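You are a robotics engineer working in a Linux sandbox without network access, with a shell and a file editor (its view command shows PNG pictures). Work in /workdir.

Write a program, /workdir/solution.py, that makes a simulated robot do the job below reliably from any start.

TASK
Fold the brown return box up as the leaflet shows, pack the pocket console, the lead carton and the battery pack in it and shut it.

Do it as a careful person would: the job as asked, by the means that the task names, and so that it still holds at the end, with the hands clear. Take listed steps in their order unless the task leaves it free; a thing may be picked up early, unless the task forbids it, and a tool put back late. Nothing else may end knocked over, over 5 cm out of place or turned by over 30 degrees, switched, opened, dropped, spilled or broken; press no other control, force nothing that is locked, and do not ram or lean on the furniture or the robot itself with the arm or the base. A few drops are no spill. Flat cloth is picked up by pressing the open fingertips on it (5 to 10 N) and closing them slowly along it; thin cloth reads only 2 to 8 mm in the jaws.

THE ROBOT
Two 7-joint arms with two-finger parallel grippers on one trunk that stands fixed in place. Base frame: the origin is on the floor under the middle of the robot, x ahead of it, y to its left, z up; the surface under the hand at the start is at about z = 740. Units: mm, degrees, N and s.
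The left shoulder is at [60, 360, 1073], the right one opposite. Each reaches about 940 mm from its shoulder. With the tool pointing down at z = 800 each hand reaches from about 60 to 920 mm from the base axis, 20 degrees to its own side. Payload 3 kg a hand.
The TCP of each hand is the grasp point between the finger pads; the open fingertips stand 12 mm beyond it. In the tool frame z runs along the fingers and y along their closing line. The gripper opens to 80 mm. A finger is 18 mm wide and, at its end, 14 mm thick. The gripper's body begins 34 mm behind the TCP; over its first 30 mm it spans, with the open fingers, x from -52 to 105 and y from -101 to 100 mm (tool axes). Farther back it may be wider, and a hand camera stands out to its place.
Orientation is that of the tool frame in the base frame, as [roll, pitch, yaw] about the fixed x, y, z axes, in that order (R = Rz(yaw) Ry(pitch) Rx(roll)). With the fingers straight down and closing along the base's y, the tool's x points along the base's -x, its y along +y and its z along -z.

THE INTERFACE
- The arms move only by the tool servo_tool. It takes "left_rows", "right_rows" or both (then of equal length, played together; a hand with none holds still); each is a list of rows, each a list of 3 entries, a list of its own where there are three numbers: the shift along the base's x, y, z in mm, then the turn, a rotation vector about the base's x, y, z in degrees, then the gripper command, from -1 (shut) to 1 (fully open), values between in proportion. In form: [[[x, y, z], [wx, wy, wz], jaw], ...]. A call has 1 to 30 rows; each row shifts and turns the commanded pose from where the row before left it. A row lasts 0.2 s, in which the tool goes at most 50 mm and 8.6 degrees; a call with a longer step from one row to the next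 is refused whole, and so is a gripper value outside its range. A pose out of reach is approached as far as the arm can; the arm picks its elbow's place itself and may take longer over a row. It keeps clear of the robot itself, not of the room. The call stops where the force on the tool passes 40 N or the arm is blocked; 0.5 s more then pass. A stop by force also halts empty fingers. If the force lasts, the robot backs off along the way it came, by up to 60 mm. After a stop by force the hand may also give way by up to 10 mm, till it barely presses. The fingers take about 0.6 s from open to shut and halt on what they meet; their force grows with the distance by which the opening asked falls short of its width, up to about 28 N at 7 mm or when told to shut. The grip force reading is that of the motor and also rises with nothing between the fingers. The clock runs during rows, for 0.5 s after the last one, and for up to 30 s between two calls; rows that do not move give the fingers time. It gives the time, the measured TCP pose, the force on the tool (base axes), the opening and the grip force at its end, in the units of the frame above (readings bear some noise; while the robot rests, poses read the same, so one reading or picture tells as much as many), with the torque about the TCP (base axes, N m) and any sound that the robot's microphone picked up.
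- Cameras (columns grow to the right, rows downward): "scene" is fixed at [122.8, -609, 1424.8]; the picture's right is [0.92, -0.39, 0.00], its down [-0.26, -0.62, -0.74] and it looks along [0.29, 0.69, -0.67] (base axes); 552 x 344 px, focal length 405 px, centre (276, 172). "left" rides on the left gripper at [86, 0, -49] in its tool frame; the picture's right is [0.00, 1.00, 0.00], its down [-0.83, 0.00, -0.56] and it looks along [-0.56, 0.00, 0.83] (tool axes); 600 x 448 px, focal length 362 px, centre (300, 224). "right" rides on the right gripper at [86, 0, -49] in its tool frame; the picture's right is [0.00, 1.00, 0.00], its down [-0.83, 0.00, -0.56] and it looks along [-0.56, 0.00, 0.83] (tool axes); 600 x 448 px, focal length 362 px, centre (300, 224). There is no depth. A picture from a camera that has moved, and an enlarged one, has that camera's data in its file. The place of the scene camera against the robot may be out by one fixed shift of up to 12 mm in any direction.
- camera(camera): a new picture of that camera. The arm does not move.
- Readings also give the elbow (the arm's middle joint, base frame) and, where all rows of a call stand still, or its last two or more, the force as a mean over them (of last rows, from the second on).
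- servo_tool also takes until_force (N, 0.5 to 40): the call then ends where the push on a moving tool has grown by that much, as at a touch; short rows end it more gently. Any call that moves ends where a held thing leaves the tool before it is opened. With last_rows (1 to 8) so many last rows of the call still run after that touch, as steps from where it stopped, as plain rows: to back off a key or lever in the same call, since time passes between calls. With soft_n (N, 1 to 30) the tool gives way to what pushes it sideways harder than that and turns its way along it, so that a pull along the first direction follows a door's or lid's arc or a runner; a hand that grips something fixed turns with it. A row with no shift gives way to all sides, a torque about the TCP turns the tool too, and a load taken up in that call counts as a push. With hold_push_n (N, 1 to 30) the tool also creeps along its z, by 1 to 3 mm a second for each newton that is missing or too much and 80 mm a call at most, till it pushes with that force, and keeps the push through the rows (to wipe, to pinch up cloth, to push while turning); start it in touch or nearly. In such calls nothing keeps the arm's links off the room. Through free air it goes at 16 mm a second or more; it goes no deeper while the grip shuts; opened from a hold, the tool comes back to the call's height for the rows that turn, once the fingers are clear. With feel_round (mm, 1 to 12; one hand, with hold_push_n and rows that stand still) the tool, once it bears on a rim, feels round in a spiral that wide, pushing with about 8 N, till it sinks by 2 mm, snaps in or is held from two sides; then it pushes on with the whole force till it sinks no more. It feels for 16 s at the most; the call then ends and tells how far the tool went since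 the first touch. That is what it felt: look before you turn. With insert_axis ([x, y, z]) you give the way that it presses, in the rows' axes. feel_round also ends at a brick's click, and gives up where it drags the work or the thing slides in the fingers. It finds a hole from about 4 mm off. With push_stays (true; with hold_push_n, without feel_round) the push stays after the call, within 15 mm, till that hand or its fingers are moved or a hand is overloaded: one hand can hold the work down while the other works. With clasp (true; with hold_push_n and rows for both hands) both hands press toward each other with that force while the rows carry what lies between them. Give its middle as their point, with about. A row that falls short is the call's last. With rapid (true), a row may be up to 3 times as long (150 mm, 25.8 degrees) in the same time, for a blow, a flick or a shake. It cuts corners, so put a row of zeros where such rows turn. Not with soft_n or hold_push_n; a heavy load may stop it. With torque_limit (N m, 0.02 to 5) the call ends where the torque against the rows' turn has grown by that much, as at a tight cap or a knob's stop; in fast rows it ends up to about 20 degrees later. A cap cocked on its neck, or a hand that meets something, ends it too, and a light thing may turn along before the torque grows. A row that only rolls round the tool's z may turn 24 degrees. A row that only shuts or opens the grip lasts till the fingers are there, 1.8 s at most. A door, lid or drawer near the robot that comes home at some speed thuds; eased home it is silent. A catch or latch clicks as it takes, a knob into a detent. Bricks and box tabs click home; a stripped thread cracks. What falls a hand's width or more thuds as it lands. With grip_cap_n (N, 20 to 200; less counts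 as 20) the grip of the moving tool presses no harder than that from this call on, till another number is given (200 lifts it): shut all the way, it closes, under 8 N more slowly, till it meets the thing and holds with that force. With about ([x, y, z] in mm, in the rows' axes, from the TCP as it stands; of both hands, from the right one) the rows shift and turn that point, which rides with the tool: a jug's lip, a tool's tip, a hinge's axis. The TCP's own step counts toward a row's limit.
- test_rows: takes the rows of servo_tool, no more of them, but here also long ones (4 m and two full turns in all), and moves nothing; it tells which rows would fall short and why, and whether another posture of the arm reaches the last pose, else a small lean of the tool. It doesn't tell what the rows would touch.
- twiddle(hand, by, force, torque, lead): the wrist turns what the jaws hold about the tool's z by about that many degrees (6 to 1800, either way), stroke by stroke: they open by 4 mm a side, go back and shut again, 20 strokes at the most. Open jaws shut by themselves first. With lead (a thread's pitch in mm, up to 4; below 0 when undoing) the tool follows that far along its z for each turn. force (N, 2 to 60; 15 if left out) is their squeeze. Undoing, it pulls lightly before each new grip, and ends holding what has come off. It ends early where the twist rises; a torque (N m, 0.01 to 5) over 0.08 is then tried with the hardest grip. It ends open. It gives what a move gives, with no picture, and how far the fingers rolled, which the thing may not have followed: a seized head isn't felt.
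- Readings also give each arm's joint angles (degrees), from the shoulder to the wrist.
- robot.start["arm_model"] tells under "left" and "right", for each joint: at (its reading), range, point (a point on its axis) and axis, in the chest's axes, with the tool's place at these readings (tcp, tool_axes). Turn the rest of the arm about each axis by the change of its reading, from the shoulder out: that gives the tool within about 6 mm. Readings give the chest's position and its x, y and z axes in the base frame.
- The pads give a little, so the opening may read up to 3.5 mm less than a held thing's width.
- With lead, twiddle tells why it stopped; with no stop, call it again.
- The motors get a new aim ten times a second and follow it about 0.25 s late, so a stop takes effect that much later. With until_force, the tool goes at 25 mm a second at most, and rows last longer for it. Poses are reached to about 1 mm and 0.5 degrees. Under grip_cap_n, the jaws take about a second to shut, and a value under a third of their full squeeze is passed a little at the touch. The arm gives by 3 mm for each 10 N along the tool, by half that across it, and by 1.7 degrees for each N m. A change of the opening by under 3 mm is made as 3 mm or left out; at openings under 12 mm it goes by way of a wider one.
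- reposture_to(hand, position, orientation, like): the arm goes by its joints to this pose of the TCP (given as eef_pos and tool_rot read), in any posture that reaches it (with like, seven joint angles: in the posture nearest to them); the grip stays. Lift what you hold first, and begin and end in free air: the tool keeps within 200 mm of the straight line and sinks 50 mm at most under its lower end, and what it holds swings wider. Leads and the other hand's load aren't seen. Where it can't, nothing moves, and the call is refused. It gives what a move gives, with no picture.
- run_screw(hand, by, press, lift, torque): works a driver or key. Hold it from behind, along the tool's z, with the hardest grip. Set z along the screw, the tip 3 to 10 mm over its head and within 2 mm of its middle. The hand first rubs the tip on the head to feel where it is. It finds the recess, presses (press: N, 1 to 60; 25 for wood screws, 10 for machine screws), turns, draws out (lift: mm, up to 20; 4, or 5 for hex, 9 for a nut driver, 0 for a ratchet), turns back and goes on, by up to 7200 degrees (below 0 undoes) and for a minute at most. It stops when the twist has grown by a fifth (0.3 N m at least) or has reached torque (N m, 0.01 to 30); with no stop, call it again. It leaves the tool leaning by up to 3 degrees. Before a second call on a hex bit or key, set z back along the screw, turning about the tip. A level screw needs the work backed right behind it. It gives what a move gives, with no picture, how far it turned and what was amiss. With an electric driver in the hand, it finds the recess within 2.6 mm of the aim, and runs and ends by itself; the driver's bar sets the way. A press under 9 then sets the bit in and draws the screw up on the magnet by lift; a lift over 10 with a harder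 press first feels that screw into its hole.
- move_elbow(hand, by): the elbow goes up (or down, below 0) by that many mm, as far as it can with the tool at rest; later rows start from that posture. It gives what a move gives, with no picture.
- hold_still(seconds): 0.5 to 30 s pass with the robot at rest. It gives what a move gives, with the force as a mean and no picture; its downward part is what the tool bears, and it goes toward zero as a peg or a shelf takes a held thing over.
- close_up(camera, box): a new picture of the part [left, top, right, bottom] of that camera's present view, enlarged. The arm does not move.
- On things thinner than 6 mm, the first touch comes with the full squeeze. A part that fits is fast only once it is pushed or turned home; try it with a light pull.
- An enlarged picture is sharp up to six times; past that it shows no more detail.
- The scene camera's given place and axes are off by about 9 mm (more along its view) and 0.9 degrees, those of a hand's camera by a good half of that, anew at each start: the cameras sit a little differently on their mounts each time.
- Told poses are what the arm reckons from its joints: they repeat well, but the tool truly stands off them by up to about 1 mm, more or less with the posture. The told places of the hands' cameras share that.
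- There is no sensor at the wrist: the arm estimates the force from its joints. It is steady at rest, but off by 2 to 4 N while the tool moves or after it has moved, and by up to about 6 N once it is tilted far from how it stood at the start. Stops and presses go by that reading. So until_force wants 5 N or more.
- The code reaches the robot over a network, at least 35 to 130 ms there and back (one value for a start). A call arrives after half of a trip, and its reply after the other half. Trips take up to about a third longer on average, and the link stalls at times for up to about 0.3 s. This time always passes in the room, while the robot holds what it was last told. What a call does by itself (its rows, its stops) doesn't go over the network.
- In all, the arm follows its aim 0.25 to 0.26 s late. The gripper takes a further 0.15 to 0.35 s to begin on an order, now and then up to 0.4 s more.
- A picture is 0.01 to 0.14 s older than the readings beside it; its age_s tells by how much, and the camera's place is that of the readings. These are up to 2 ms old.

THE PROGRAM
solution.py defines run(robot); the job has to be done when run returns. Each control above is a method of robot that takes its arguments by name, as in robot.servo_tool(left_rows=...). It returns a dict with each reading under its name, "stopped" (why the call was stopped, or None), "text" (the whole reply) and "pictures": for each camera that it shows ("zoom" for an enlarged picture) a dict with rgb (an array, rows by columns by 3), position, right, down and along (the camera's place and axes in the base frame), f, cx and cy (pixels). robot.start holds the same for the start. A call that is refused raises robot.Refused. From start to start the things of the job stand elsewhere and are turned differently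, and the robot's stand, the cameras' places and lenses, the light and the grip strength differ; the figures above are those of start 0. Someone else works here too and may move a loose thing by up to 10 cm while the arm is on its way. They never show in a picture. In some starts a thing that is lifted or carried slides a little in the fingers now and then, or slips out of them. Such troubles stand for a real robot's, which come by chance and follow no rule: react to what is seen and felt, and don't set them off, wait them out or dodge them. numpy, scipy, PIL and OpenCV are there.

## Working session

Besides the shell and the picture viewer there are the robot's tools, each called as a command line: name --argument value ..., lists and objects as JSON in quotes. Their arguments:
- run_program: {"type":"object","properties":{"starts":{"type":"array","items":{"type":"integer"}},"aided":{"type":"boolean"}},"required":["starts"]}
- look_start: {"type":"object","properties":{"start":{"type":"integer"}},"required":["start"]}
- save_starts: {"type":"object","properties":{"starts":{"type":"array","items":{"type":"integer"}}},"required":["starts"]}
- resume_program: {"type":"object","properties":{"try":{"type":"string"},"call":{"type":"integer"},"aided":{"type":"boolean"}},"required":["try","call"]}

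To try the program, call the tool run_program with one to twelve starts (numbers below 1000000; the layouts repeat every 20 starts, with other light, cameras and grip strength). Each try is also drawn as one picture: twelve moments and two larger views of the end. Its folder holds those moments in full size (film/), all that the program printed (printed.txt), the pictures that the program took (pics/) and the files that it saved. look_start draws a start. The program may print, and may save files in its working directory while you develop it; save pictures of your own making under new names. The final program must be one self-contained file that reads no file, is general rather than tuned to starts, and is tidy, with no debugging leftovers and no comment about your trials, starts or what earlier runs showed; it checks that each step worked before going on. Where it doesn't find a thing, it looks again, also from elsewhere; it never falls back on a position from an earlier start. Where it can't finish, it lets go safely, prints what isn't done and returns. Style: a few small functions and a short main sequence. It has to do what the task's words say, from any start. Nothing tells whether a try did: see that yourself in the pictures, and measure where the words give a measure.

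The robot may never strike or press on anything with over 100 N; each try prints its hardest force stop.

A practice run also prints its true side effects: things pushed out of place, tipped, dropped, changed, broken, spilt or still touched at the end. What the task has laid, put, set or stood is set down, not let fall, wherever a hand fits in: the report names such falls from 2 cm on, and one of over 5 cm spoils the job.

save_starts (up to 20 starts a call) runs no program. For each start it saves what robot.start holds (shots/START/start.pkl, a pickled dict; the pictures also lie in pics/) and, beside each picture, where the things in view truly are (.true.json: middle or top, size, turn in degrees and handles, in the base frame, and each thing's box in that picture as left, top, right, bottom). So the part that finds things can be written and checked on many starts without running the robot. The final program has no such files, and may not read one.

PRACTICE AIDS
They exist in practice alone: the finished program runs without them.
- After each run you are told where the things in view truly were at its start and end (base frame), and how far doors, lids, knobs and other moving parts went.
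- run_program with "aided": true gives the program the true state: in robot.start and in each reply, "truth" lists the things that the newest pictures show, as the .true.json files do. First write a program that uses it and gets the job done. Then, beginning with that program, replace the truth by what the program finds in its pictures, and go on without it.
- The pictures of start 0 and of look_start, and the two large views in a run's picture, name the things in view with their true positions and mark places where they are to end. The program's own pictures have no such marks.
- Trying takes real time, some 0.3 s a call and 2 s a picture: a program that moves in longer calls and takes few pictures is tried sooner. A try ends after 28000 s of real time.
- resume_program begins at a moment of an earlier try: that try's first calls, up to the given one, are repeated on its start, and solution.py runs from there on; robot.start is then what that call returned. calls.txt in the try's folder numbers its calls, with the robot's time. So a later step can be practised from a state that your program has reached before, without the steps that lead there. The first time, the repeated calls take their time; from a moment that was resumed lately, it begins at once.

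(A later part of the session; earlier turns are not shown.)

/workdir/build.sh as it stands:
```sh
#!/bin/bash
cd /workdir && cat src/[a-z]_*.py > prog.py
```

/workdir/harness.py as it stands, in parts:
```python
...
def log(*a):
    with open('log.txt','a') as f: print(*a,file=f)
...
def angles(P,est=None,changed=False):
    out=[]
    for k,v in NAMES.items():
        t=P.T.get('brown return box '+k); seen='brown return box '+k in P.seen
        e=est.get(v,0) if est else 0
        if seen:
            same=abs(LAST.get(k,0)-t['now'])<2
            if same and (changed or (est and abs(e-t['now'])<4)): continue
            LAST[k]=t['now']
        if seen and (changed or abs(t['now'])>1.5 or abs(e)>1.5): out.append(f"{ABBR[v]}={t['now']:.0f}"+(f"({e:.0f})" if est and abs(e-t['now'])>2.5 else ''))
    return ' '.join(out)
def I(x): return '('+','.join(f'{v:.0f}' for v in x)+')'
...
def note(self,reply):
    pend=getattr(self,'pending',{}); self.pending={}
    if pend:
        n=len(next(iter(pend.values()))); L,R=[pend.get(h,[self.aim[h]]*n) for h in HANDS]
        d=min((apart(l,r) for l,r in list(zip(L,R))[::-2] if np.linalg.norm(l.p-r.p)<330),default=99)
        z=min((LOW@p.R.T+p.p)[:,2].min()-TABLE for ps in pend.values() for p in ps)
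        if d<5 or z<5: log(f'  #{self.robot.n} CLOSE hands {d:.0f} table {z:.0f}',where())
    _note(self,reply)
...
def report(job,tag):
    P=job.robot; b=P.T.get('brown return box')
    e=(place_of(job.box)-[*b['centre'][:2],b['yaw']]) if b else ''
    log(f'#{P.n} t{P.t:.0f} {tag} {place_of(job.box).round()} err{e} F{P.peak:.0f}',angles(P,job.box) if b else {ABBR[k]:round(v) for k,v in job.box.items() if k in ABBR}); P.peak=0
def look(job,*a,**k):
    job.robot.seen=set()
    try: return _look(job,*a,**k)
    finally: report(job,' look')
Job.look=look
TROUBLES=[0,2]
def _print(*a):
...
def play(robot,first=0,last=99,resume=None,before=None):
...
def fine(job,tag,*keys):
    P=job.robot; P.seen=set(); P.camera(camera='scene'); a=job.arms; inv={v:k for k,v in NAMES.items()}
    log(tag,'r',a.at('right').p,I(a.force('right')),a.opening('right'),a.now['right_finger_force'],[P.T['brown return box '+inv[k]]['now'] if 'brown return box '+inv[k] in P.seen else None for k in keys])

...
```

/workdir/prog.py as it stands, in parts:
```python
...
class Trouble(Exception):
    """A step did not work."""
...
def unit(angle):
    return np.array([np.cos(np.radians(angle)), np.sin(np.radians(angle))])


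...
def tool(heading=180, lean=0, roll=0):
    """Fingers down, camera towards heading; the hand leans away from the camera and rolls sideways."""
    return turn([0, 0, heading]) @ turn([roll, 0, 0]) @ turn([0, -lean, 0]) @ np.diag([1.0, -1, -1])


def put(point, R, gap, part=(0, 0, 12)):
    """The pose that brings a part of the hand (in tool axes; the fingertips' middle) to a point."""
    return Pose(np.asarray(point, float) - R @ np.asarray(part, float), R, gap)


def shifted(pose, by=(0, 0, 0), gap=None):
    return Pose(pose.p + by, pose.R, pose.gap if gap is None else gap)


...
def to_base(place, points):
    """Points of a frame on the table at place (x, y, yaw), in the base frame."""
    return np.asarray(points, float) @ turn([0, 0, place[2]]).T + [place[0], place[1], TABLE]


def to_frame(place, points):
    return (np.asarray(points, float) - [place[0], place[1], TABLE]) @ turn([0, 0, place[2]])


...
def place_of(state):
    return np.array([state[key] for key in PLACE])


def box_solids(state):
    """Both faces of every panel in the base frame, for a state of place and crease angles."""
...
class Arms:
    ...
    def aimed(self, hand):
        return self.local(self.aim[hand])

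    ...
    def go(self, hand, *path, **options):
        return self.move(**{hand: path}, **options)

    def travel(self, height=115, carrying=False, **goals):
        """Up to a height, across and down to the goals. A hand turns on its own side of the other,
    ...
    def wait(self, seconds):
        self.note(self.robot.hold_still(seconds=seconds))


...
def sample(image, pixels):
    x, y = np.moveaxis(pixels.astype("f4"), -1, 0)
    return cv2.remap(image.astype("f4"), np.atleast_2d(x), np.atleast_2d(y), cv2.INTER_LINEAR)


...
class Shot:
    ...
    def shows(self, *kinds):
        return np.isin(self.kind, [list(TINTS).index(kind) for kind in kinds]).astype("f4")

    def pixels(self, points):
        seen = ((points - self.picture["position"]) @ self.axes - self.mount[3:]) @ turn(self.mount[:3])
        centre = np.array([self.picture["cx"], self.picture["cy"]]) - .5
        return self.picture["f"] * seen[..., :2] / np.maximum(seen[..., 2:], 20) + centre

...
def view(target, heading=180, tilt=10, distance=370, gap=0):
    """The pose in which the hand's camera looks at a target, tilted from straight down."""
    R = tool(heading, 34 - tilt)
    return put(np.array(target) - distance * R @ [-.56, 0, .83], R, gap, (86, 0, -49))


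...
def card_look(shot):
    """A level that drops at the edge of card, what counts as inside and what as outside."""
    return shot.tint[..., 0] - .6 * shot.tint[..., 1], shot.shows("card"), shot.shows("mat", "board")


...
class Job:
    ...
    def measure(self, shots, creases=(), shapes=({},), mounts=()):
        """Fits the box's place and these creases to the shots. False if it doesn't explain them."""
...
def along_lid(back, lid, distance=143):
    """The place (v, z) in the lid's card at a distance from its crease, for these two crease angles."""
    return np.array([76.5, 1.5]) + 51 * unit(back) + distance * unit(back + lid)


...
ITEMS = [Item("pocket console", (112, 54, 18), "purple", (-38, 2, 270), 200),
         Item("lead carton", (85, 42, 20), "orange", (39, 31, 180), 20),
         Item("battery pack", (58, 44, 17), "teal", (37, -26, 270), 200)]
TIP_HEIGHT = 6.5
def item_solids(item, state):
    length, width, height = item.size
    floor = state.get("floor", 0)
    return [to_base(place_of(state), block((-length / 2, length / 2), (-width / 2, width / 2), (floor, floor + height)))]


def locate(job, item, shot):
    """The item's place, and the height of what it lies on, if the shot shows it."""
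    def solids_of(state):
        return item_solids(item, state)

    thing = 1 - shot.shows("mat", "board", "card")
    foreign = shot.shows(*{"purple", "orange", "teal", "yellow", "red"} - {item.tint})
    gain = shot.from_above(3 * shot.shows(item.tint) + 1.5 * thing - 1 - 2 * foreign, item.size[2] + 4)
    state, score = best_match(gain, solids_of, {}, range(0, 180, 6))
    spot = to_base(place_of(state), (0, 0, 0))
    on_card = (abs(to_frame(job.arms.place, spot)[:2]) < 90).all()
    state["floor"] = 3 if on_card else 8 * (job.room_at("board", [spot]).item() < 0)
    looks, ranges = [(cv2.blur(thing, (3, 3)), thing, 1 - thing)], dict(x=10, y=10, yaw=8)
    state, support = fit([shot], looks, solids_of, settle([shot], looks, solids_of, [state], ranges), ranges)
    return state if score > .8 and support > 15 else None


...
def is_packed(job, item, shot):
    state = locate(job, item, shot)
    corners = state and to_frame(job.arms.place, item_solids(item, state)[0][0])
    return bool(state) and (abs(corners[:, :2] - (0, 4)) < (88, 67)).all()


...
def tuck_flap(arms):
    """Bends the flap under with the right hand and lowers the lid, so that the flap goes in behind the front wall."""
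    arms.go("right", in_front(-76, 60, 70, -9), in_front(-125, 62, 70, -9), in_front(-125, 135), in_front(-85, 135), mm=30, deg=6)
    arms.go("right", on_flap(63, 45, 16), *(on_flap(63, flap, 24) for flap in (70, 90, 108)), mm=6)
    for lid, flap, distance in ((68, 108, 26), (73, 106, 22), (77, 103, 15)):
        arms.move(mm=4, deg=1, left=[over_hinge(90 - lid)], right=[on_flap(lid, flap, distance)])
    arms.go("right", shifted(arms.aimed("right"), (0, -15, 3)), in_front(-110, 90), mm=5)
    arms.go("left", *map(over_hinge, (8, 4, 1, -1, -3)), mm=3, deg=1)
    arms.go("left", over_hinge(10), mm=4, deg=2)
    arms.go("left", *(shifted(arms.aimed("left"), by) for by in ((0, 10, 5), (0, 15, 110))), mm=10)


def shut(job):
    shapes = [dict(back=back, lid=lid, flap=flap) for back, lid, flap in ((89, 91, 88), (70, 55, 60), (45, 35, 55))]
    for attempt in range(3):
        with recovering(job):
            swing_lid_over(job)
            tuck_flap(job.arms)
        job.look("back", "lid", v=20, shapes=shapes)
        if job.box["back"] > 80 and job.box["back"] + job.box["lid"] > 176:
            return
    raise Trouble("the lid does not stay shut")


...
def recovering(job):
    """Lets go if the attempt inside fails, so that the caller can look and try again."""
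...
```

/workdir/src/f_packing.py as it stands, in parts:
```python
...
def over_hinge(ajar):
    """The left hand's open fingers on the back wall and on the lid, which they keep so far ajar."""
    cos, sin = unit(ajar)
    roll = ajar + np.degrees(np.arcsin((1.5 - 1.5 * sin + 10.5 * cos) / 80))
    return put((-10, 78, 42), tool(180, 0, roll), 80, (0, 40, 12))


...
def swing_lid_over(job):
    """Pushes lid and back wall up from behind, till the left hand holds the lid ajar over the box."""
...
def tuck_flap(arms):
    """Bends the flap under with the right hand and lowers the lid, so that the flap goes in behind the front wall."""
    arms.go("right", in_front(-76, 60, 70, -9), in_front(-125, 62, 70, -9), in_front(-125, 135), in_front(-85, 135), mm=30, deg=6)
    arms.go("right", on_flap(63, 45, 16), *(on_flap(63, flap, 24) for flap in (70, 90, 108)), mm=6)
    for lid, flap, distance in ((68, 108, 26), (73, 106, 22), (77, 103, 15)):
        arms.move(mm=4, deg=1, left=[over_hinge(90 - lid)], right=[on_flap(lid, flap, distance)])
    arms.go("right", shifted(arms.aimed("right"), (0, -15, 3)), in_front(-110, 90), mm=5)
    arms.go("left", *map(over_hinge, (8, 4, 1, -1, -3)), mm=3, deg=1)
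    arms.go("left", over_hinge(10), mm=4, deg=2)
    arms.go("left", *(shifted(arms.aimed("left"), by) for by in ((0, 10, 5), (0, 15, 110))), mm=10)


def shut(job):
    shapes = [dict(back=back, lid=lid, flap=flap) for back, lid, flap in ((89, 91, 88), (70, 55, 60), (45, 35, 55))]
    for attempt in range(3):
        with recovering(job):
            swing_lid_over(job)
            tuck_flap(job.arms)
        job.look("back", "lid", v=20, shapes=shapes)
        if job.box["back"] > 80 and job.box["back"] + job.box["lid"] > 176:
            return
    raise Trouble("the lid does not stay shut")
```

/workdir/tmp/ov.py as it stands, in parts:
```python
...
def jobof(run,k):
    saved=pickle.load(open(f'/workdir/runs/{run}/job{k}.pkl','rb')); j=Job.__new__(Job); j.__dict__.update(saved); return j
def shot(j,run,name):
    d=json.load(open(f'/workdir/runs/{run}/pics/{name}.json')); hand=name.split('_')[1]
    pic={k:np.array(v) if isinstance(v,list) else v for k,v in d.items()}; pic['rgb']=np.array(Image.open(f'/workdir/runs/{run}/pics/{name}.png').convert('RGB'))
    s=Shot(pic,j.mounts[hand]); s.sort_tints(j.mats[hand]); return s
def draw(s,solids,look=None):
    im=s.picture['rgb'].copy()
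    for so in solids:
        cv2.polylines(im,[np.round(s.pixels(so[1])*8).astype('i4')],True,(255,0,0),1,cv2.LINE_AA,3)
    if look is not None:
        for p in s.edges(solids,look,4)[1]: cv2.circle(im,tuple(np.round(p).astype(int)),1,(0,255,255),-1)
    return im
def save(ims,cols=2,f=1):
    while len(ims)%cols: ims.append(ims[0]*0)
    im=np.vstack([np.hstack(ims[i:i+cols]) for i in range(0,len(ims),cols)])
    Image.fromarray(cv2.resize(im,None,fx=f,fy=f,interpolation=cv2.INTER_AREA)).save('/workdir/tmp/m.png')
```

resume_program --try "077_start36" --call 318 --aided true

```text
start 36: the program ran to its end; ended at 898 s after 147 calls; force stops 0; side effects: none; picture: runs/079_start36/film.png
truly, at the start (base frame, mm): brown return box middle [474.0, 181.0, 741.0], turned 23.0 degrees; pocket console middle [527.0, -152.0, 757.0], turned -179.0 degrees; brown return box inside top [474.0, 182.0, 743.0], turned 23.0 degrees; lead carton middle [525.0, -242.0, 758.0], turned 174.0 degrees; battery pack middle [522.0, -327.0, 756.0], turned -176.0 degrees; order board middle [525.0, -232.0, 744.0], turned 178.0 degrees; brown return box right side middle [586.0, 229.0, 741.0], turned to 0.0 degrees (shut 90.0, open 0.0); brown return box front wall middle [515.0, 87.0, 741.0], turned to -0.0 degrees (shut 90.0, open 0.0); brown return box back wall middle [434.0, 274.0, 741.0], turned to -0.0 degrees (shut 90.0, open 0.0); brown return box wall top middle [527.0, 60.0, 741.0], turned to -0.0 degrees (shut 90.0, open 0.0); brown return box right back ear middle [546.0, 323.0, 741.0], turned to 0.0 degrees (shut 90.0, open 0.0); brown return box right front ear middle [627.0, 135.0, 741.0], turned to -0.0 degrees (shut 90.0, open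 0.0); brown return box inner wall middle [538.0, 34.0, 741.0], turned to -0.0 degrees (shut 90.0, open 0.0); yellow cloth middle [749.0, -314.0, 766.0], its own corners [[750.0, -332.0, 741.0], [741.0, -208.0, 741.0], [727.0, -393.0, 755.0], [770.0, -427.0, 741.0]], 20% lying open; red power lead middle [576.0, -524.0, 743.0]; brown return box left back ear middle [322.0, 225.0, 741.0], turned to 0.0 degrees (shut 90.0, open 0.0)
truly, at the end (base frame, mm): brown return box middle [463.0, 122.0, 741.0], turned 6.0 degrees; brown return box inside top [462.0, 124.0, 743.0], turned 6.0 degrees; brown return box wall top middle [470.0, 49.0, 793.0], turned to 81.8 degrees (shut 90.0, open 0.0); order board middle [525.0, -232.0, 744.0], turned 178.0 degrees; brown return box lid middle [462.0, 129.0, 789.0], turned to 94.7 degrees (shut 90.0, open 0.0); brown return box inner wall middle [470.0, 53.0, 768.0], turned to 97.3 degrees (shut 90.0, open 0.0); brown return box front wall middle [471.0, 46.0, 767.0], turned to 89.5 degrees (shut 90.0, open 0.0); brown return box lid flap middle [470.0, 57.0, 765.0], turned to 85.1 degrees (shut 90.0, open 0.0); brown return box left lid wing middle [371.0, 117.0, 770.0], turned to 91.0 degrees (shut 90.0, open 0.0); brown return box left side middle [366.0, 112.0, 767.0], turned to 89.6 degrees (shut 90.0, open 0.0); brown return box right lid wing middle [553.0, 136.0, 770.0], turned to 90.2 degrees (shut 90.0, open 0.0); brown return box right side middle [559.0, 132.0, 767.0], turned to 89.6 degrees (shut 90.0, open 0.0); brown return box back wall middle [454.0, 199.0, 767.0], turned to 87.7 degrees (shut 90.0, open 0.0); yellow cloth middle [749.0, -314.0, 766.0], its own corners [[750.0, -332.0, 741.0], [741.0, -208.0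, 741.0], [727.0, -393.0, 755.0], [770.0, -427.0, 741.0]], 20% lying open; box leaflet middle [805.0, 169.0, 873.0], turned -75.0 degrees; red power lead middle [576.0, -524.0, 743.0]
truly, parts that move: brown return box right side turns from 90 (shut) to 0 (open) degrees: 0 at the start, 0 to 89.6 on the way, 89.6 at the end; brown return box front wall turns from 90 (shut) to 0 (open) degrees: -0 at the start, -0 to 90.5 on the way, 89.5 at the end; brown return box back wall turns from 90 (shut) to 0 (open) degrees: -0 at the start, -0 to 90.5 on the way, 87.7 at the end; brown return box wall top turns from 90 (shut) to 0 (open) degrees: -0 at the start, -0 to 81.8 on the way, 81.8 at the end; brown return box right back ear turns from 90 (shut) to 0 (open) degrees: 0 at the start, 0 to 90.4 on the way, 89.8 at the end; brown return box right front ear turns from 90 (shut) to 0 (open) degrees: -0 at the start, -0 to 89.6 on the way, 89.6 at the end; brown return box inner wall turns from 90 (shut) to 0 (open) degrees: -0 at the start, -0 to 98.6 on the way, 97.3 at the end; brown return box left back ear turns from 90 (shut) to 0 (open) degrees: 0 at the start, 0 to 90.4 on the way, 89.8 at the end
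```

```bash
cd /workdir; ./l 190 90; tail -5 $(ls -d runs/* | tail -1)/printed.txt
```

```text
/workdir/runs/079_start36
== 8 fold the back wall from call 319
#341 t704  look [461. 121.   5.] err[0.3 0.4 0.7] F27 ns=89 fs=89 nfe=90(84) ffe=90(84) nbe=84(87) front=90 top=82(88) inner=97(92) back=37 nw=92 fw=90 flap=39
== 9 pack the console, the carton and the battery from call 341
#345 t708  look [461. 122.   5.] err[0.2 0.8 0.6] F2 nfe=90(84) fbe=84(81) top=82(88) inner=97(92)
  #345 locate pocket  ('(43,-280)', -3, 8) [-0.9 -1.5  0.5]
  #345 locate lead ca None None
  #345 locate battery None None
  #347 locate pocket  ('(46,-277)', -1, 8) [1.9 1.4 3. ]
  #349 locate pocket  ('(46,-276)', -3, 8) [1.8 1.9 0.6]
#355 set_down:997 r:(-38,3,84) F(2,1,0) o54  (-0,-1)
  #356 stopped in row 13 (right hand): the force on the tool changed by as much as was asked; the comm <pack:1024/set_down:1000> [1.1, -0.4, 1.1] [0.1, -0.7, -0.3]
#357 set_down:1000 r:(-38,2,22) F(0,-1,-0) o54  (-0,-1)
#359 set_down:1003 r:(-38,2,22) F(-1,-1,-1) o62  (-0,-1)
#361 set_down:1004 r:(-38,1,84) F(-2,-0,1) o62  (-0,-1)
#365 t741  look [461. 122.   4.] err[0.2 0.7 0.4] F4 nfe=90(84) top=82(88) inner=97(92)
  #365 locate pocket  ('(-39,1)', 90, 3) [-0.4  0.6  0.3]
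  #365 locate lead ca None None
  #365 locate battery None None
  #368 locate lead ca ('(36,-368)', 170, 8) [0.1 0.  0.1]
  #370 locate lead ca ('(35,-367)', 170, 8) [-0.   0.2  0.4]
#376 set_down:997 r:(39,30,84) F(-1,-1,-0) o41  (-0,-1)
#378 set_down:1000 r:(39,31,21) F(1,0,3) o41  (-0,0)
#380 set_down:1003 r:(39,31,21) F(-1,-0,-0) o50  (1,4)
#382 set_down:1004 r:(39,30,84) F(-1,0,0) o50  (1,4)
#386 t775  look [463. 126.   6.] err[0.8 0.5 0. ] F4 nfe=90(84) top=82(88) inner=97(92)
  #386 locate pocket  ('(-39,0)', 89, 3) [-1.2  0.5 -0.6]
  #386 locate lead ca ('(39,29)', -1, 3) [0.8 0.6 0.3]
  #386 locate battery None None
  #388 locate battery ('(16,-456)', -2, 8) [4.3 0.4 0.2]
  #390 locate battery ('(19,-457)', -2, 8) [7.3 0.4 0. ]
#396 set_down:997 r:(37,-27,84) F(-1,1,-1) o43  (-1,-0)
#398 set_down:1000 r:(38,-25,22) F(-2,-2,7) o43  (-1,-0)
#400 set_down:1003 r:(37,-26,19) F(-0,-0,-0) o52  (-1,-0)
#402 set_down:1004 r:(37,-26,84) F(-0,-0,0) o52  (-1,-0)
#407 t811  look [463. 127.   6.] err[0.8 0.5 0. ] F8 nfe=90(84) top=82(88) inner=97(92)
  #407 locate pocket  ('(-39,0)', 90, 3) [-1.1  0.6 -0.1]
  #407 locate lead ca ('(39,29)', -1, 3) [0.7 0.5 0.5]
  #407 locate battery ('(39,-33)', 90, 3) [2.5 0.1 0.1]
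== 10 shut the lid from call 407
#415 swing_lid_over:1059 l:(-11,301,130) F(1,-1,5) o0 r:(12,-81,67) F(3,-2,21) o60  (-1,-0)
#417 swing_lid_over:1060 l:(-10,244,90) F(0,1,5) o0 r:(12,-82,67) F(3,-3,20) o60  (-1,-0)
#419 swing_lid_over:1061 l:(-9,96,170) F(-2,2,1) o0 r:(12,-82,67) F(2,-2,22) o60 back=86 lid=6 (-1,-0)
#421 swing_lid_over:1062 l:(-9,134,89) F(-0,2,5) o80 r:(12,-82,67) F(1,-2,22) o60 nbe=89 fbe=89 back=82 (-1,-0)
#423 swing_lid_over:1063 l:(-8,51,75) F(1,2,5) o80 r:(12,-82,67) F(2,-3,22) o60 back=90 lid=62 (-1,-0)
#425 tuck_flap:1069 l:(-9,51,75) F(1,-0,5) o80 r:(10,-101,134) F(4,-2,3) o60  (-1,-1)
#427 tuck_flap:1070 l:(-8,53,74) F(1,6,2) o80 r:(10,-75,94) F(2,-8,3) o60 back=85 lid=73 flap=89 (0,-2)
#429 tuck_flap:1072 l:(-8,49,72) F(2,4,2) o80 r:(10,-76,80) F(2,-4,2) o60 flap=104 (-0,-3)
#431 tuck_flap:1072 l:(-8,46,71) F(3,3,2) o80 r:(10,-79,72) F(2,-4,1) o60 lid=76 (-0,-4)
#433 tuck_flap:1072 l:(-8,45,68) F(2,4,4) o80 r:(10,-81,70) F(2,-5,1) o60 lid=80 flap=96 (-0,-4)
#435 tuck_flap:1073 l:(-9,44,68) F(1,0,3) o80 r:(9,-125,90) F(2,-1,2) o60 flap=93 (-0,-5)
#437 tuck_flap:1074 l:(-9,38,59) F(2,1,4) o80 r:(9,-125,90) F(2,-2,2) o60 back=88 lid=94 flap=86 (-0,-5)
#439 tuck_flap:1075 l:(-9,42,67) F(1,-1,1) o80 r:(9,-125,90) F(2,-0,2) o60  (-0,-5)
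#441 tuck_flap:1076 l:(-9,57,176) F(1,-1,1) o80 r:(9,-125,90) F(1,-1,1) o60  (-0,-5)
#465 t898  look [463. 123.   6.] err[0.5 0.7 0.2] F23 nfe=90(84) fbe=90(81) top=82(88) inner=97(92) lid=95(102)
FAILED the box is not seen clearly
```

```bash
cd /workdir; ls runs/079_start36/pics | grep png | grep -v scene | tail -24 | tr '\n' ' '; cat > tmp/t.py <<'E'
import sys,glob; sys.path.insert(0,'/workdir/tmp')
from ov import *
run='079_start36'; j=jobof(run,10)
names=sorted(n.split('/')[-1][:-4] for n in glob.glob(f'runs/{run}/pics/*.png') if 'scene' not in n)
S=[shot(j,run,n) for n in names[-8:-6]]
j.box.update(x=463,y=122.5,yaw=6,back=88,lid=94,flap=86)
ims=[draw(s,box_solids(j.box),card_look(s)) for s in S]
print(j.measure(S,('back','lid')),j.box)
s=shot(j,run,names[-11]); print(names[-11])
ims.append(draw(s,item_solids(ITEMS[2],dict(x=522,y=-327,yaw=4,floor=8))))
pal=np.array([(0,120,0),(150,150,150),(170,120,60),(60,110,220),(150,0,200),(255,120,0),(0,220,220),(255,255,0),(255,0,0),(0,0,0)],'u1')
ims.append(pal[s.kind]); save(ims)
E
python3 tmp/t.py
```

```text
394_left.png 395_right.png 398_left.png 399_right.png 401_right.png 403_right.png 418_left.png 419_right.png 422_right.png 424_right.png 439_left.png 440_right.png 442_right.png 444_right.png 460_left.png 461_right.png 501_left.png 502_right.png 506_left.png 507_right.png 513_left.png 514_right.png 518_left.png 519_right.png False {'back': np.float64(86.5997239713244), 'lid': np.float64(108.56452694351673), 'flap': 86, 'far wing': np.float64(90.82034580418077), 'near wing': np.float64(91.33577419244601), 'front': np.float64(89.33533079694821), 'top': 88, 'inner': 92, 'x': np.float64(463.5822913399569), 'y': np.float64(122.54804446038504), 'yaw': np.float64(6.04352017309244), 'far side': np.float64(91.07147885012702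), 'near side': np.float64(88.51572615162883), 'far back ear': np.float64(80.55515153072251), 'near back ear': np.float64(87.00594263933583), 'near front ear': 84, 'far front ear': 84}
444_right
```

View /workdir/tmp/m.png

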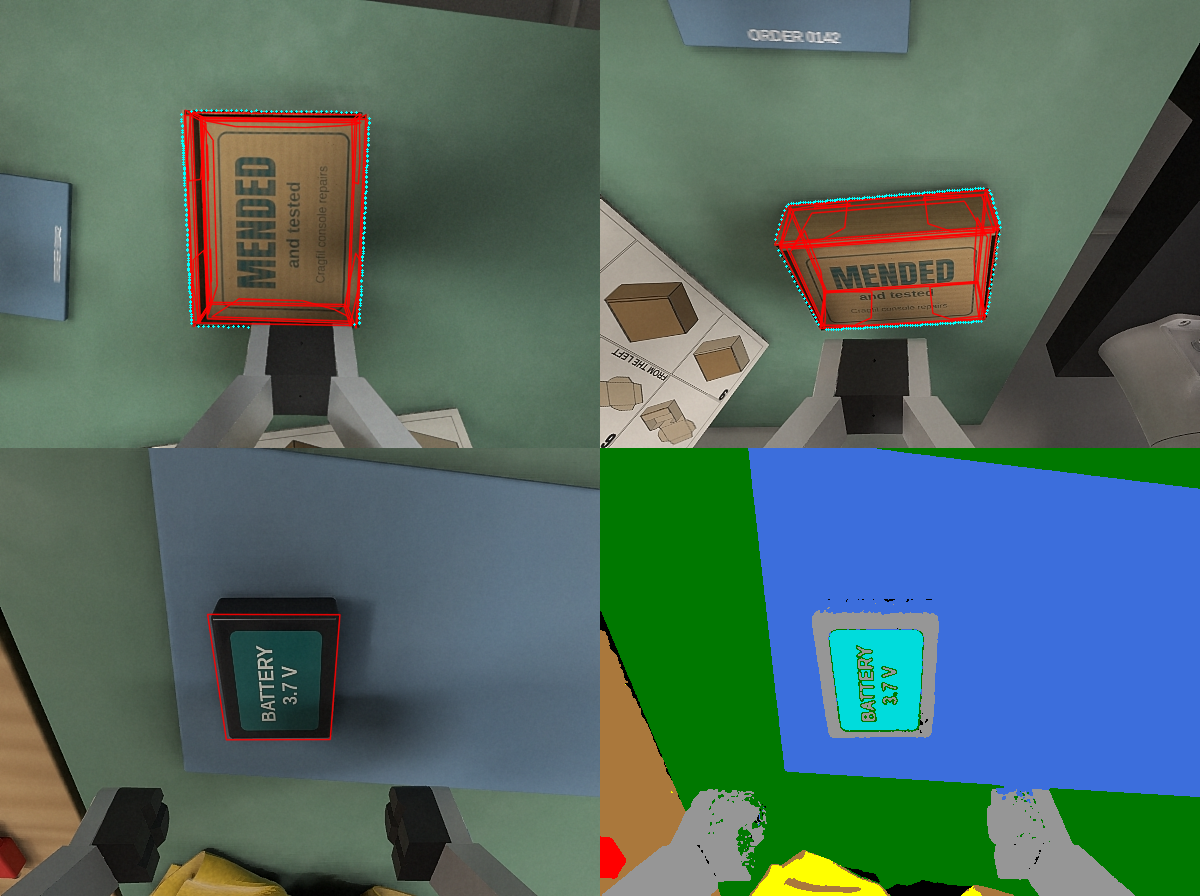

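```bash
cd /workdir; python3 - <<'E'
p='src/c_seeing.py'; s=open(p).read()
s=s.replace("""    return shot.tint[..., 0] - .6 * shot.tint[..., 1], shot.shows("card"), shot.shows("mat", "board")
""","""    card = shot.shows("card")
    return shot.tint[..., 0] - .6 * shot.tint[..., 1], card, shot.shows("mat", "board") * ~ndimage.binary_fill_holes(card)
""")
open(p,'w').write(s)
p='src/f_packing.py'; s=open(p).read()
s=s.replace("""    thing = 1 - shot.shows("mat", "board", "card")
""","""    ground = shot.shows("mat", "board", "card")
    thing = 1 - ground * (shot.light > .36 * np.median(shot.light[ground > 0]))
""")
s=s.replace('(39, 31, 180)','(39, 28, 180)').replace('(37, -26, 270)','(37, -29, 270)')
s=s.replace("(8, 4, 1, -1, -3)","(8, 4, 1, -2)")
s=s.replace('''def shut(job):''','''def lid_slope(job, shots):
    """How far the lid stands ajar: the slope at which its print looks alike in both shots."""
    def likeness(ajar):
        u, way = np.meshgrid(np.arange(-80, 80, 2.), np.arange(20, 135, 2.))
        v, z = np.moveaxis(along_lid(job.box["back"], 0, 0) + (0, 1.5) + way[..., None] * unit(180 - ajar), -1, 0)
        faces = [sample(shot.light, shot.pixels(to_base(job.arms.place, np.dstack([u, v, z])))) for shot in shots]
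        return np.corrcoef([(face - cv2.blur(face, (15, 15))).ravel() for face in faces])[0, 1]

    best, ajar = max((likeness(ajar), ajar) for ajar in range(-6, 40))
    return ajar if best > .4 else 90


def shut(job):''')
open(p,'w').write(s)
E
./build.sh; cat > tmp/t.py <<'E'
import sys,glob; sys.path.insert(0,'/workdir/tmp')
from ov import *
import types
run='079_start36'; j=jobof(run,10)
names=sorted(n.split('/')[-1][:-4] for n in glob.glob(f'runs/{run}/pics/*.png') if 'scene' not in n)
S=[shot(j,run,n) for n in names[-8:-6]]
j.box.update(x=463,y=122.5,yaw=6,back=88,lid=94,flap=86)
print(j.measure(S,('back','lid')),j.box['back'],j.box['lid']); j.arms=types.SimpleNamespace(place=place_of(j.box))
import prog
_c=np.corrcoef; out=[]
def cc(a): r=_c(a); out.append(round(r[0,1],2)); return r
np.corrcoef=cc; print(lid_slope(j,S),np.array(out)[:24]*100)
for n,it,tr in (('401_right',0,(527,-152)),('403_right',0,(527,-152)),('422_right',1,(525,-242)),('424_right',1,(525,-242)),('442_right',2,(522,-327)),('444_right',2,(522,-327))):
    st=locate(j,ITEMS[it],shot(j,run,n)); print(n,place_of(st)-[*tr,0])
j.arms.place=np.array([463,127,6.]); print([ (is_packed(j,it,shot(j,run,'460_left')),to_frame(j.arms.place,to_base(place_of(locate(j,it,shot(j,run,'460_left'))),(0,0,0)))) for it in ITEMS])
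E
python3 tmp/t.py
cat > solution.py <<'E'
import sys; sys.path.insert(0,'/workdir')
from harness import *
def run(robot):
    def test(job):
        a=job.arms; K=('front','top','inner')
        a.travel(height=200,left=view((0,200,0))); fine(job,'start',*K)
        for u,v,R,part in ((0,-68,tool(),(0,0,12)),(50,-68,tool(),(0,0,12)),(0,-68,tool(180,0,10),(0,14,12)),(0,-70,tool(180,0,-15),(0,-14,12))):
            a.travel(right=put((u,v,62),R,0,part))
            for z in (48,45):
                a.go('right',put((u,v,z),R,0,part),mm=2); fine(job,f'{u},{v},{z}',*K)
            a.go('right',put((u,v,64),R,0,part),mm=5); a.wait(3); fine(job,'  off',*K)
    play(robot,5,5,'070_start36',test)
E
```

```text
True 86.5997239713244 108.56452694351673
-2 [15. 29. 49. 79. 95. 70. 48. 32. 25. 25. 20. 12. 15. 19. 15.  0. -5.  8. 15. 12.  5. -9. -7.  7.]
401_right [1.9 1.4 4. ]
403_right [1.8 1.9 1.6]
422_right [  0.1   0.  174.1]
424_right [ -0.    0.2 174.4]
442_right [1.3 1.8 4.6]
444_right [1.3 1.1 4.2]
[(np.True_, array([-39.3,  -0.3,   0. ])), (np.True_, array([38.4, 28.5,  0. ])), (np.True_, array([ 38.1, -30.9,   0. ]))]
```

resume_program --try "070_start36" --call 192 --aided true

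```text
start 36: the program ran to its end; ended at 450 s after 38 calls; force stops 0; side effects: none; picture: runs/080_start36/film.png
truly, at the start (base frame, mm): brown return box middle [474.0, 181.0, 741.0], turned 23.0 degrees; pocket console middle [527.0, -152.0, 757.0], turned -179.0 degrees; brown return box inside top [474.0, 182.0, 743.0], turned 23.0 degrees; lead carton middle [525.0, -242.0, 758.0], turned 174.0 degrees; battery pack middle [522.0, -327.0, 756.0], turned -176.0 degrees; order board middle [525.0, -232.0, 744.0], turned 178.0 degrees; brown return box right side middle [586.0, 229.0, 741.0], turned to 0.0 degrees (shut 90.0, open 0.0); brown return box front wall middle [515.0, 87.0, 741.0], turned to -0.0 degrees (shut 90.0, open 0.0); brown return box back wall middle [434.0, 274.0, 741.0], turned to -0.0 degrees (shut 90.0, open 0.0); brown return box wall top middle [527.0, 60.0, 741.0], turned to -0.0 degrees (shut 90.0, open 0.0); brown return box right back ear middle [546.0, 323.0, 741.0], turned to 0.0 degrees (shut 90.0, open 0.0); brown return box right front ear middle [627.0, 135.0, 741.0], turned to -0.0 degrees (shut 90.0, open 0.0); brown return box inner wall middle [538.0, 34.0, 741.0], turned to -0.0 degrees (shut 90.0, open 0.0); yellow cloth middle [749.0, -314.0, 766.0], its own corners [[750.0, -332.0, 741.0], [741.0, -208.0, 741.0], [727.0, -393.0, 755.0], [770.0, -427.0, 741.0]], 20% lying open; red power lead middle [576.0, -524.0, 743.0]; brown return box left back ear middle [322.0, 225.0, 741.0], turned to 0.0 degrees (shut 90.0, open 0.0)
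truly, at the end (base frame, mm): brown return box middle [454.0, 119.0, 742.0], turned -1.0 degrees; pocket console middle [527.0, -152.0, 757.0], turned -179.0 degrees; brown return box inside top [454.0, 120.0, 743.0], turned -1.0 degrees; lead carton middle [525.0, -242.0, 758.0], turned 174.0 degrees; battery pack middle [522.0, -327.0, 756.0], turned -176.0 degrees; brown return box wall top middle [453.0, 45.0, 793.0], turned to 82.1 degrees (shut 90.0, open 0.0); brown return box inner wall middle [453.0, 49.0, 768.0], turned to 97.0 degrees (shut 90.0, open 0.0); brown return box front wall middle [453.0, 42.0, 767.0], turned to 89.5 degrees (shut 90.0, open 0.0); brown return box left front ear middle [385.0, 46.0, 768.0], turned to 89.6 degrees (shut 90.0, open 0.0); brown return box right side middle [551.0, 118.0, 767.0], turned to 88.9 degrees (shut 90.0, open 0.0); brown return box left side middle [357.0, 120.0, 767.0], turned to 88.9 degrees (shut 90.0, open 0.0); brown return box right back ear middle [523.0, 194.0, 768.0], turned to 83.3 degrees (shut 90.0, open 0.0); brown return box left back ear middle [386.0, 196.0, 768.0], turned to 82.1 degrees (shut 90.0, open 0.0); brown return box back wall middle [455.0, 221.0, 741.0], turned to -0.0 degrees (shut 90.0, open 0.0); brown return box lid middle [456.0, 318.0, 741.0], turned to 0.0 degrees (shut 90.0, open 0.0); brown return box lid flap middle [456.0, 410.0, 742.0], turned to 0.0 degrees (shut 90.0, open 0.0)
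truly, parts that move: brown return box right side turns from 90 (shut) to 0 (open) degrees: 0 at the start, 0 to 88.9 on the way, 88.9 at the end; brown return box front wall turns from 90 (shut) to 0 (open) degrees: -0 at the start, -0 to 90.5 on the way, 89.5 at the end; brown return box back wall turns from 90 (shut) to 0 (open) degrees: -0 at the start, -0.1 to 0.1 on the way, -0 at the end; brown return box wall top turns from 90 (shut) to 0 (open) degrees: -0 at the start, -0 to 82.1 on the way, 82.1 at the end; brown return box right back ear turns from 90 (shut) to 0 (open) degrees: 0 at the start, 0 to 83.3 on the way, 83.3 at the end; brown return box right front ear turns from 90 (shut) to 0 (open) degrees: -0 at the start, -0 to -0 on the way, -0 at the end; brown return box inner wall turns from 90 (shut) to 0 (open) degrees: -0 at the start, -0 to 97.6 on the way, 97 at the end; brown return box left back ear turns from 90 (shut) to 0 (open) degrees: 0 at the start, 0 to 82.1 on the way, 82.1 at the end
```

```bash
cd /workdir; ./l 190 90
```

```text
/workdir/runs/080_start36
start r [ -59.7 -158.8  230.6] (-2,-2,2) 0.0 24.3 [89.5, 81.5, 97.6]
0,-68,48 r [ -0.3 -67.1  65.6] (-3,-1,15) 0.0 24.1 [90.0, 81.5, 97.6]
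0,-68,45 r [ -0.3 -66.7  65.3] (-5,-3,20) 0.0 24.3 [90.5, 81.6, 97.5]
  off r [ -0.2 -67.8  75.8] (-0,-1,1) 0.0 24.4 [89.5, 81.6, 97.5]
50,-68,48 r [ 50.4 -66.9  65.2] (-3,-1,13) 0.0 24.1 [90.5, 81.7, 97.4]
50,-68,45 r [ 50.4 -66.9  65. ] (-5,-3,19) 0.0 23.8 [90.5, 81.9, 97.2]
  off r [ 49.9 -67.9  75.6] (-1,0,0) 0.0 24.0 [89.5, 82.0, 97.1]
0,-68,48 r [ -0.  -79.6  66.8] (-7,-5,14) 0.0 24.1 [90.5, 82.0, 97.1]
0,-68,45 r [  0.1 -79.5  66.2] (-6,-4,18) 0.0 23.6 [90.5, 82.1, 97.1]
  off r [ -0.5 -80.1  77.9] (-1,-1,0) 0.0 23.5 [89.5, 82.1, 97.0]
0,-70,48 r [  0.6 -59.8  63.5] (0,0,1) 0.0 23.9 [89.5, 82.1, 97.0]
0,-70,45 r [  0.3 -59.7  60.1] (-1,-1,-1) 0.0 24.1 [89.5, 82.1, 97.0]
  off r [  0.2 -59.8  79.3] (1,1,1) 0.0 24.3 [89.5, 82.1, 97.0]
== 5 end at call 230
```

```bash
cd /workdir; python3 - <<'E'
p='src/f_packing.py'; s=open(p).read()
a=s.index('    arms.go("left", *map(over_hinge'); b=s.index('def lid_slope')
s=s[:a]+'''

def press_lid(arms):
    arms.go("left", *map(over_hinge, (8, 4, 1, -2)), mm=3, deg=1)
    arms.go("left", over_hinge(10), mm=4, deg=2)
    arms.go("left", *(shifted(arms.aimed("left"), by) for by in ((0, 10, 5), (0, 15, 110))), mm=10)


'''+s[b:]
a=s.index('    for attempt in range(3):\n        with recovering(job):\n            swing_lid_over'); b=s.index('    raise Trouble("the lid does not stay shut")')
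s=s[:a]+'''    ajar = 90
    for attempt in range(4):
        with recovering(job):
            if ajar > 13:
                swing_lid_over(job)
                tuck_flap(job.arms)
            else:
                job.arms.travel(height=170, left=shifted(over_hinge(16), (0, 10, 5)))
            press_lid(job.arms)
        ajar = lid_slope(job, job.look("back", "lid", v=20, shapes=shapes))
        if ajar < 3 and job.box["back"] > 82:
            return
'''+s[b:]
open(p,'w').write(s)
p='harness.py'; s=open(p).read()
s=s.replace("if same and (changed or (est and abs(e-t['now'])<4)): continue","if same and (changed or (est and (abs(e-t['now'])<4 or 'ear' in v or v in('top','inner')))): continue")
s=s.replace("TROUBLES=[0,2]","TROUBLES=[0,4]")
s=s.replace("        if d<5 or z<5:","        if d<CLOSE[0] or z<5:").replace("LAST={}","LAST={}; CLOSE=[-1]")
s=s.replace("e=(place_of(job.box)-[*b['centre'][:2],b['yaw']]) if b else ''","e=(place_of(job.box)-[*b['centre'][:2],b['yaw']]) if b else [0]; e=f' err{e}' if np.abs(e).max()>1.7 else ''").replace("{place_of(job.box).round()} err{e} F","{I(place_of(job.box))}{e} F")
open(p,'w').write(s)
E
./build.sh
cat > ll <<'E'
#!/bin/bash
# logs of the newest batch, one line a step
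n=$(ls /workdir/runs | tail -1 | cut -d_ -f1)
for d in $(ls -d /workdir/runs/* | tail -${1:-1}); do echo "#### $(basename $d)"; sed 's/ look / /; s/^== \([0-9]*\) .* call /\n=\1 @/' $d/log.txt | cut -c1-${2:-170} | tr '\n' '|' | sed 's/||/\n/g'; echo; grep -A12 Traceback $d/printed.txt | tail -6; done
E
chmod +x ll
cat > solution.py <<'E'
import sys; sys.path.insert(0,'/workdir')
from harness import *
def run(robot):
    play(robot)
E
```

```text
(no output)
```

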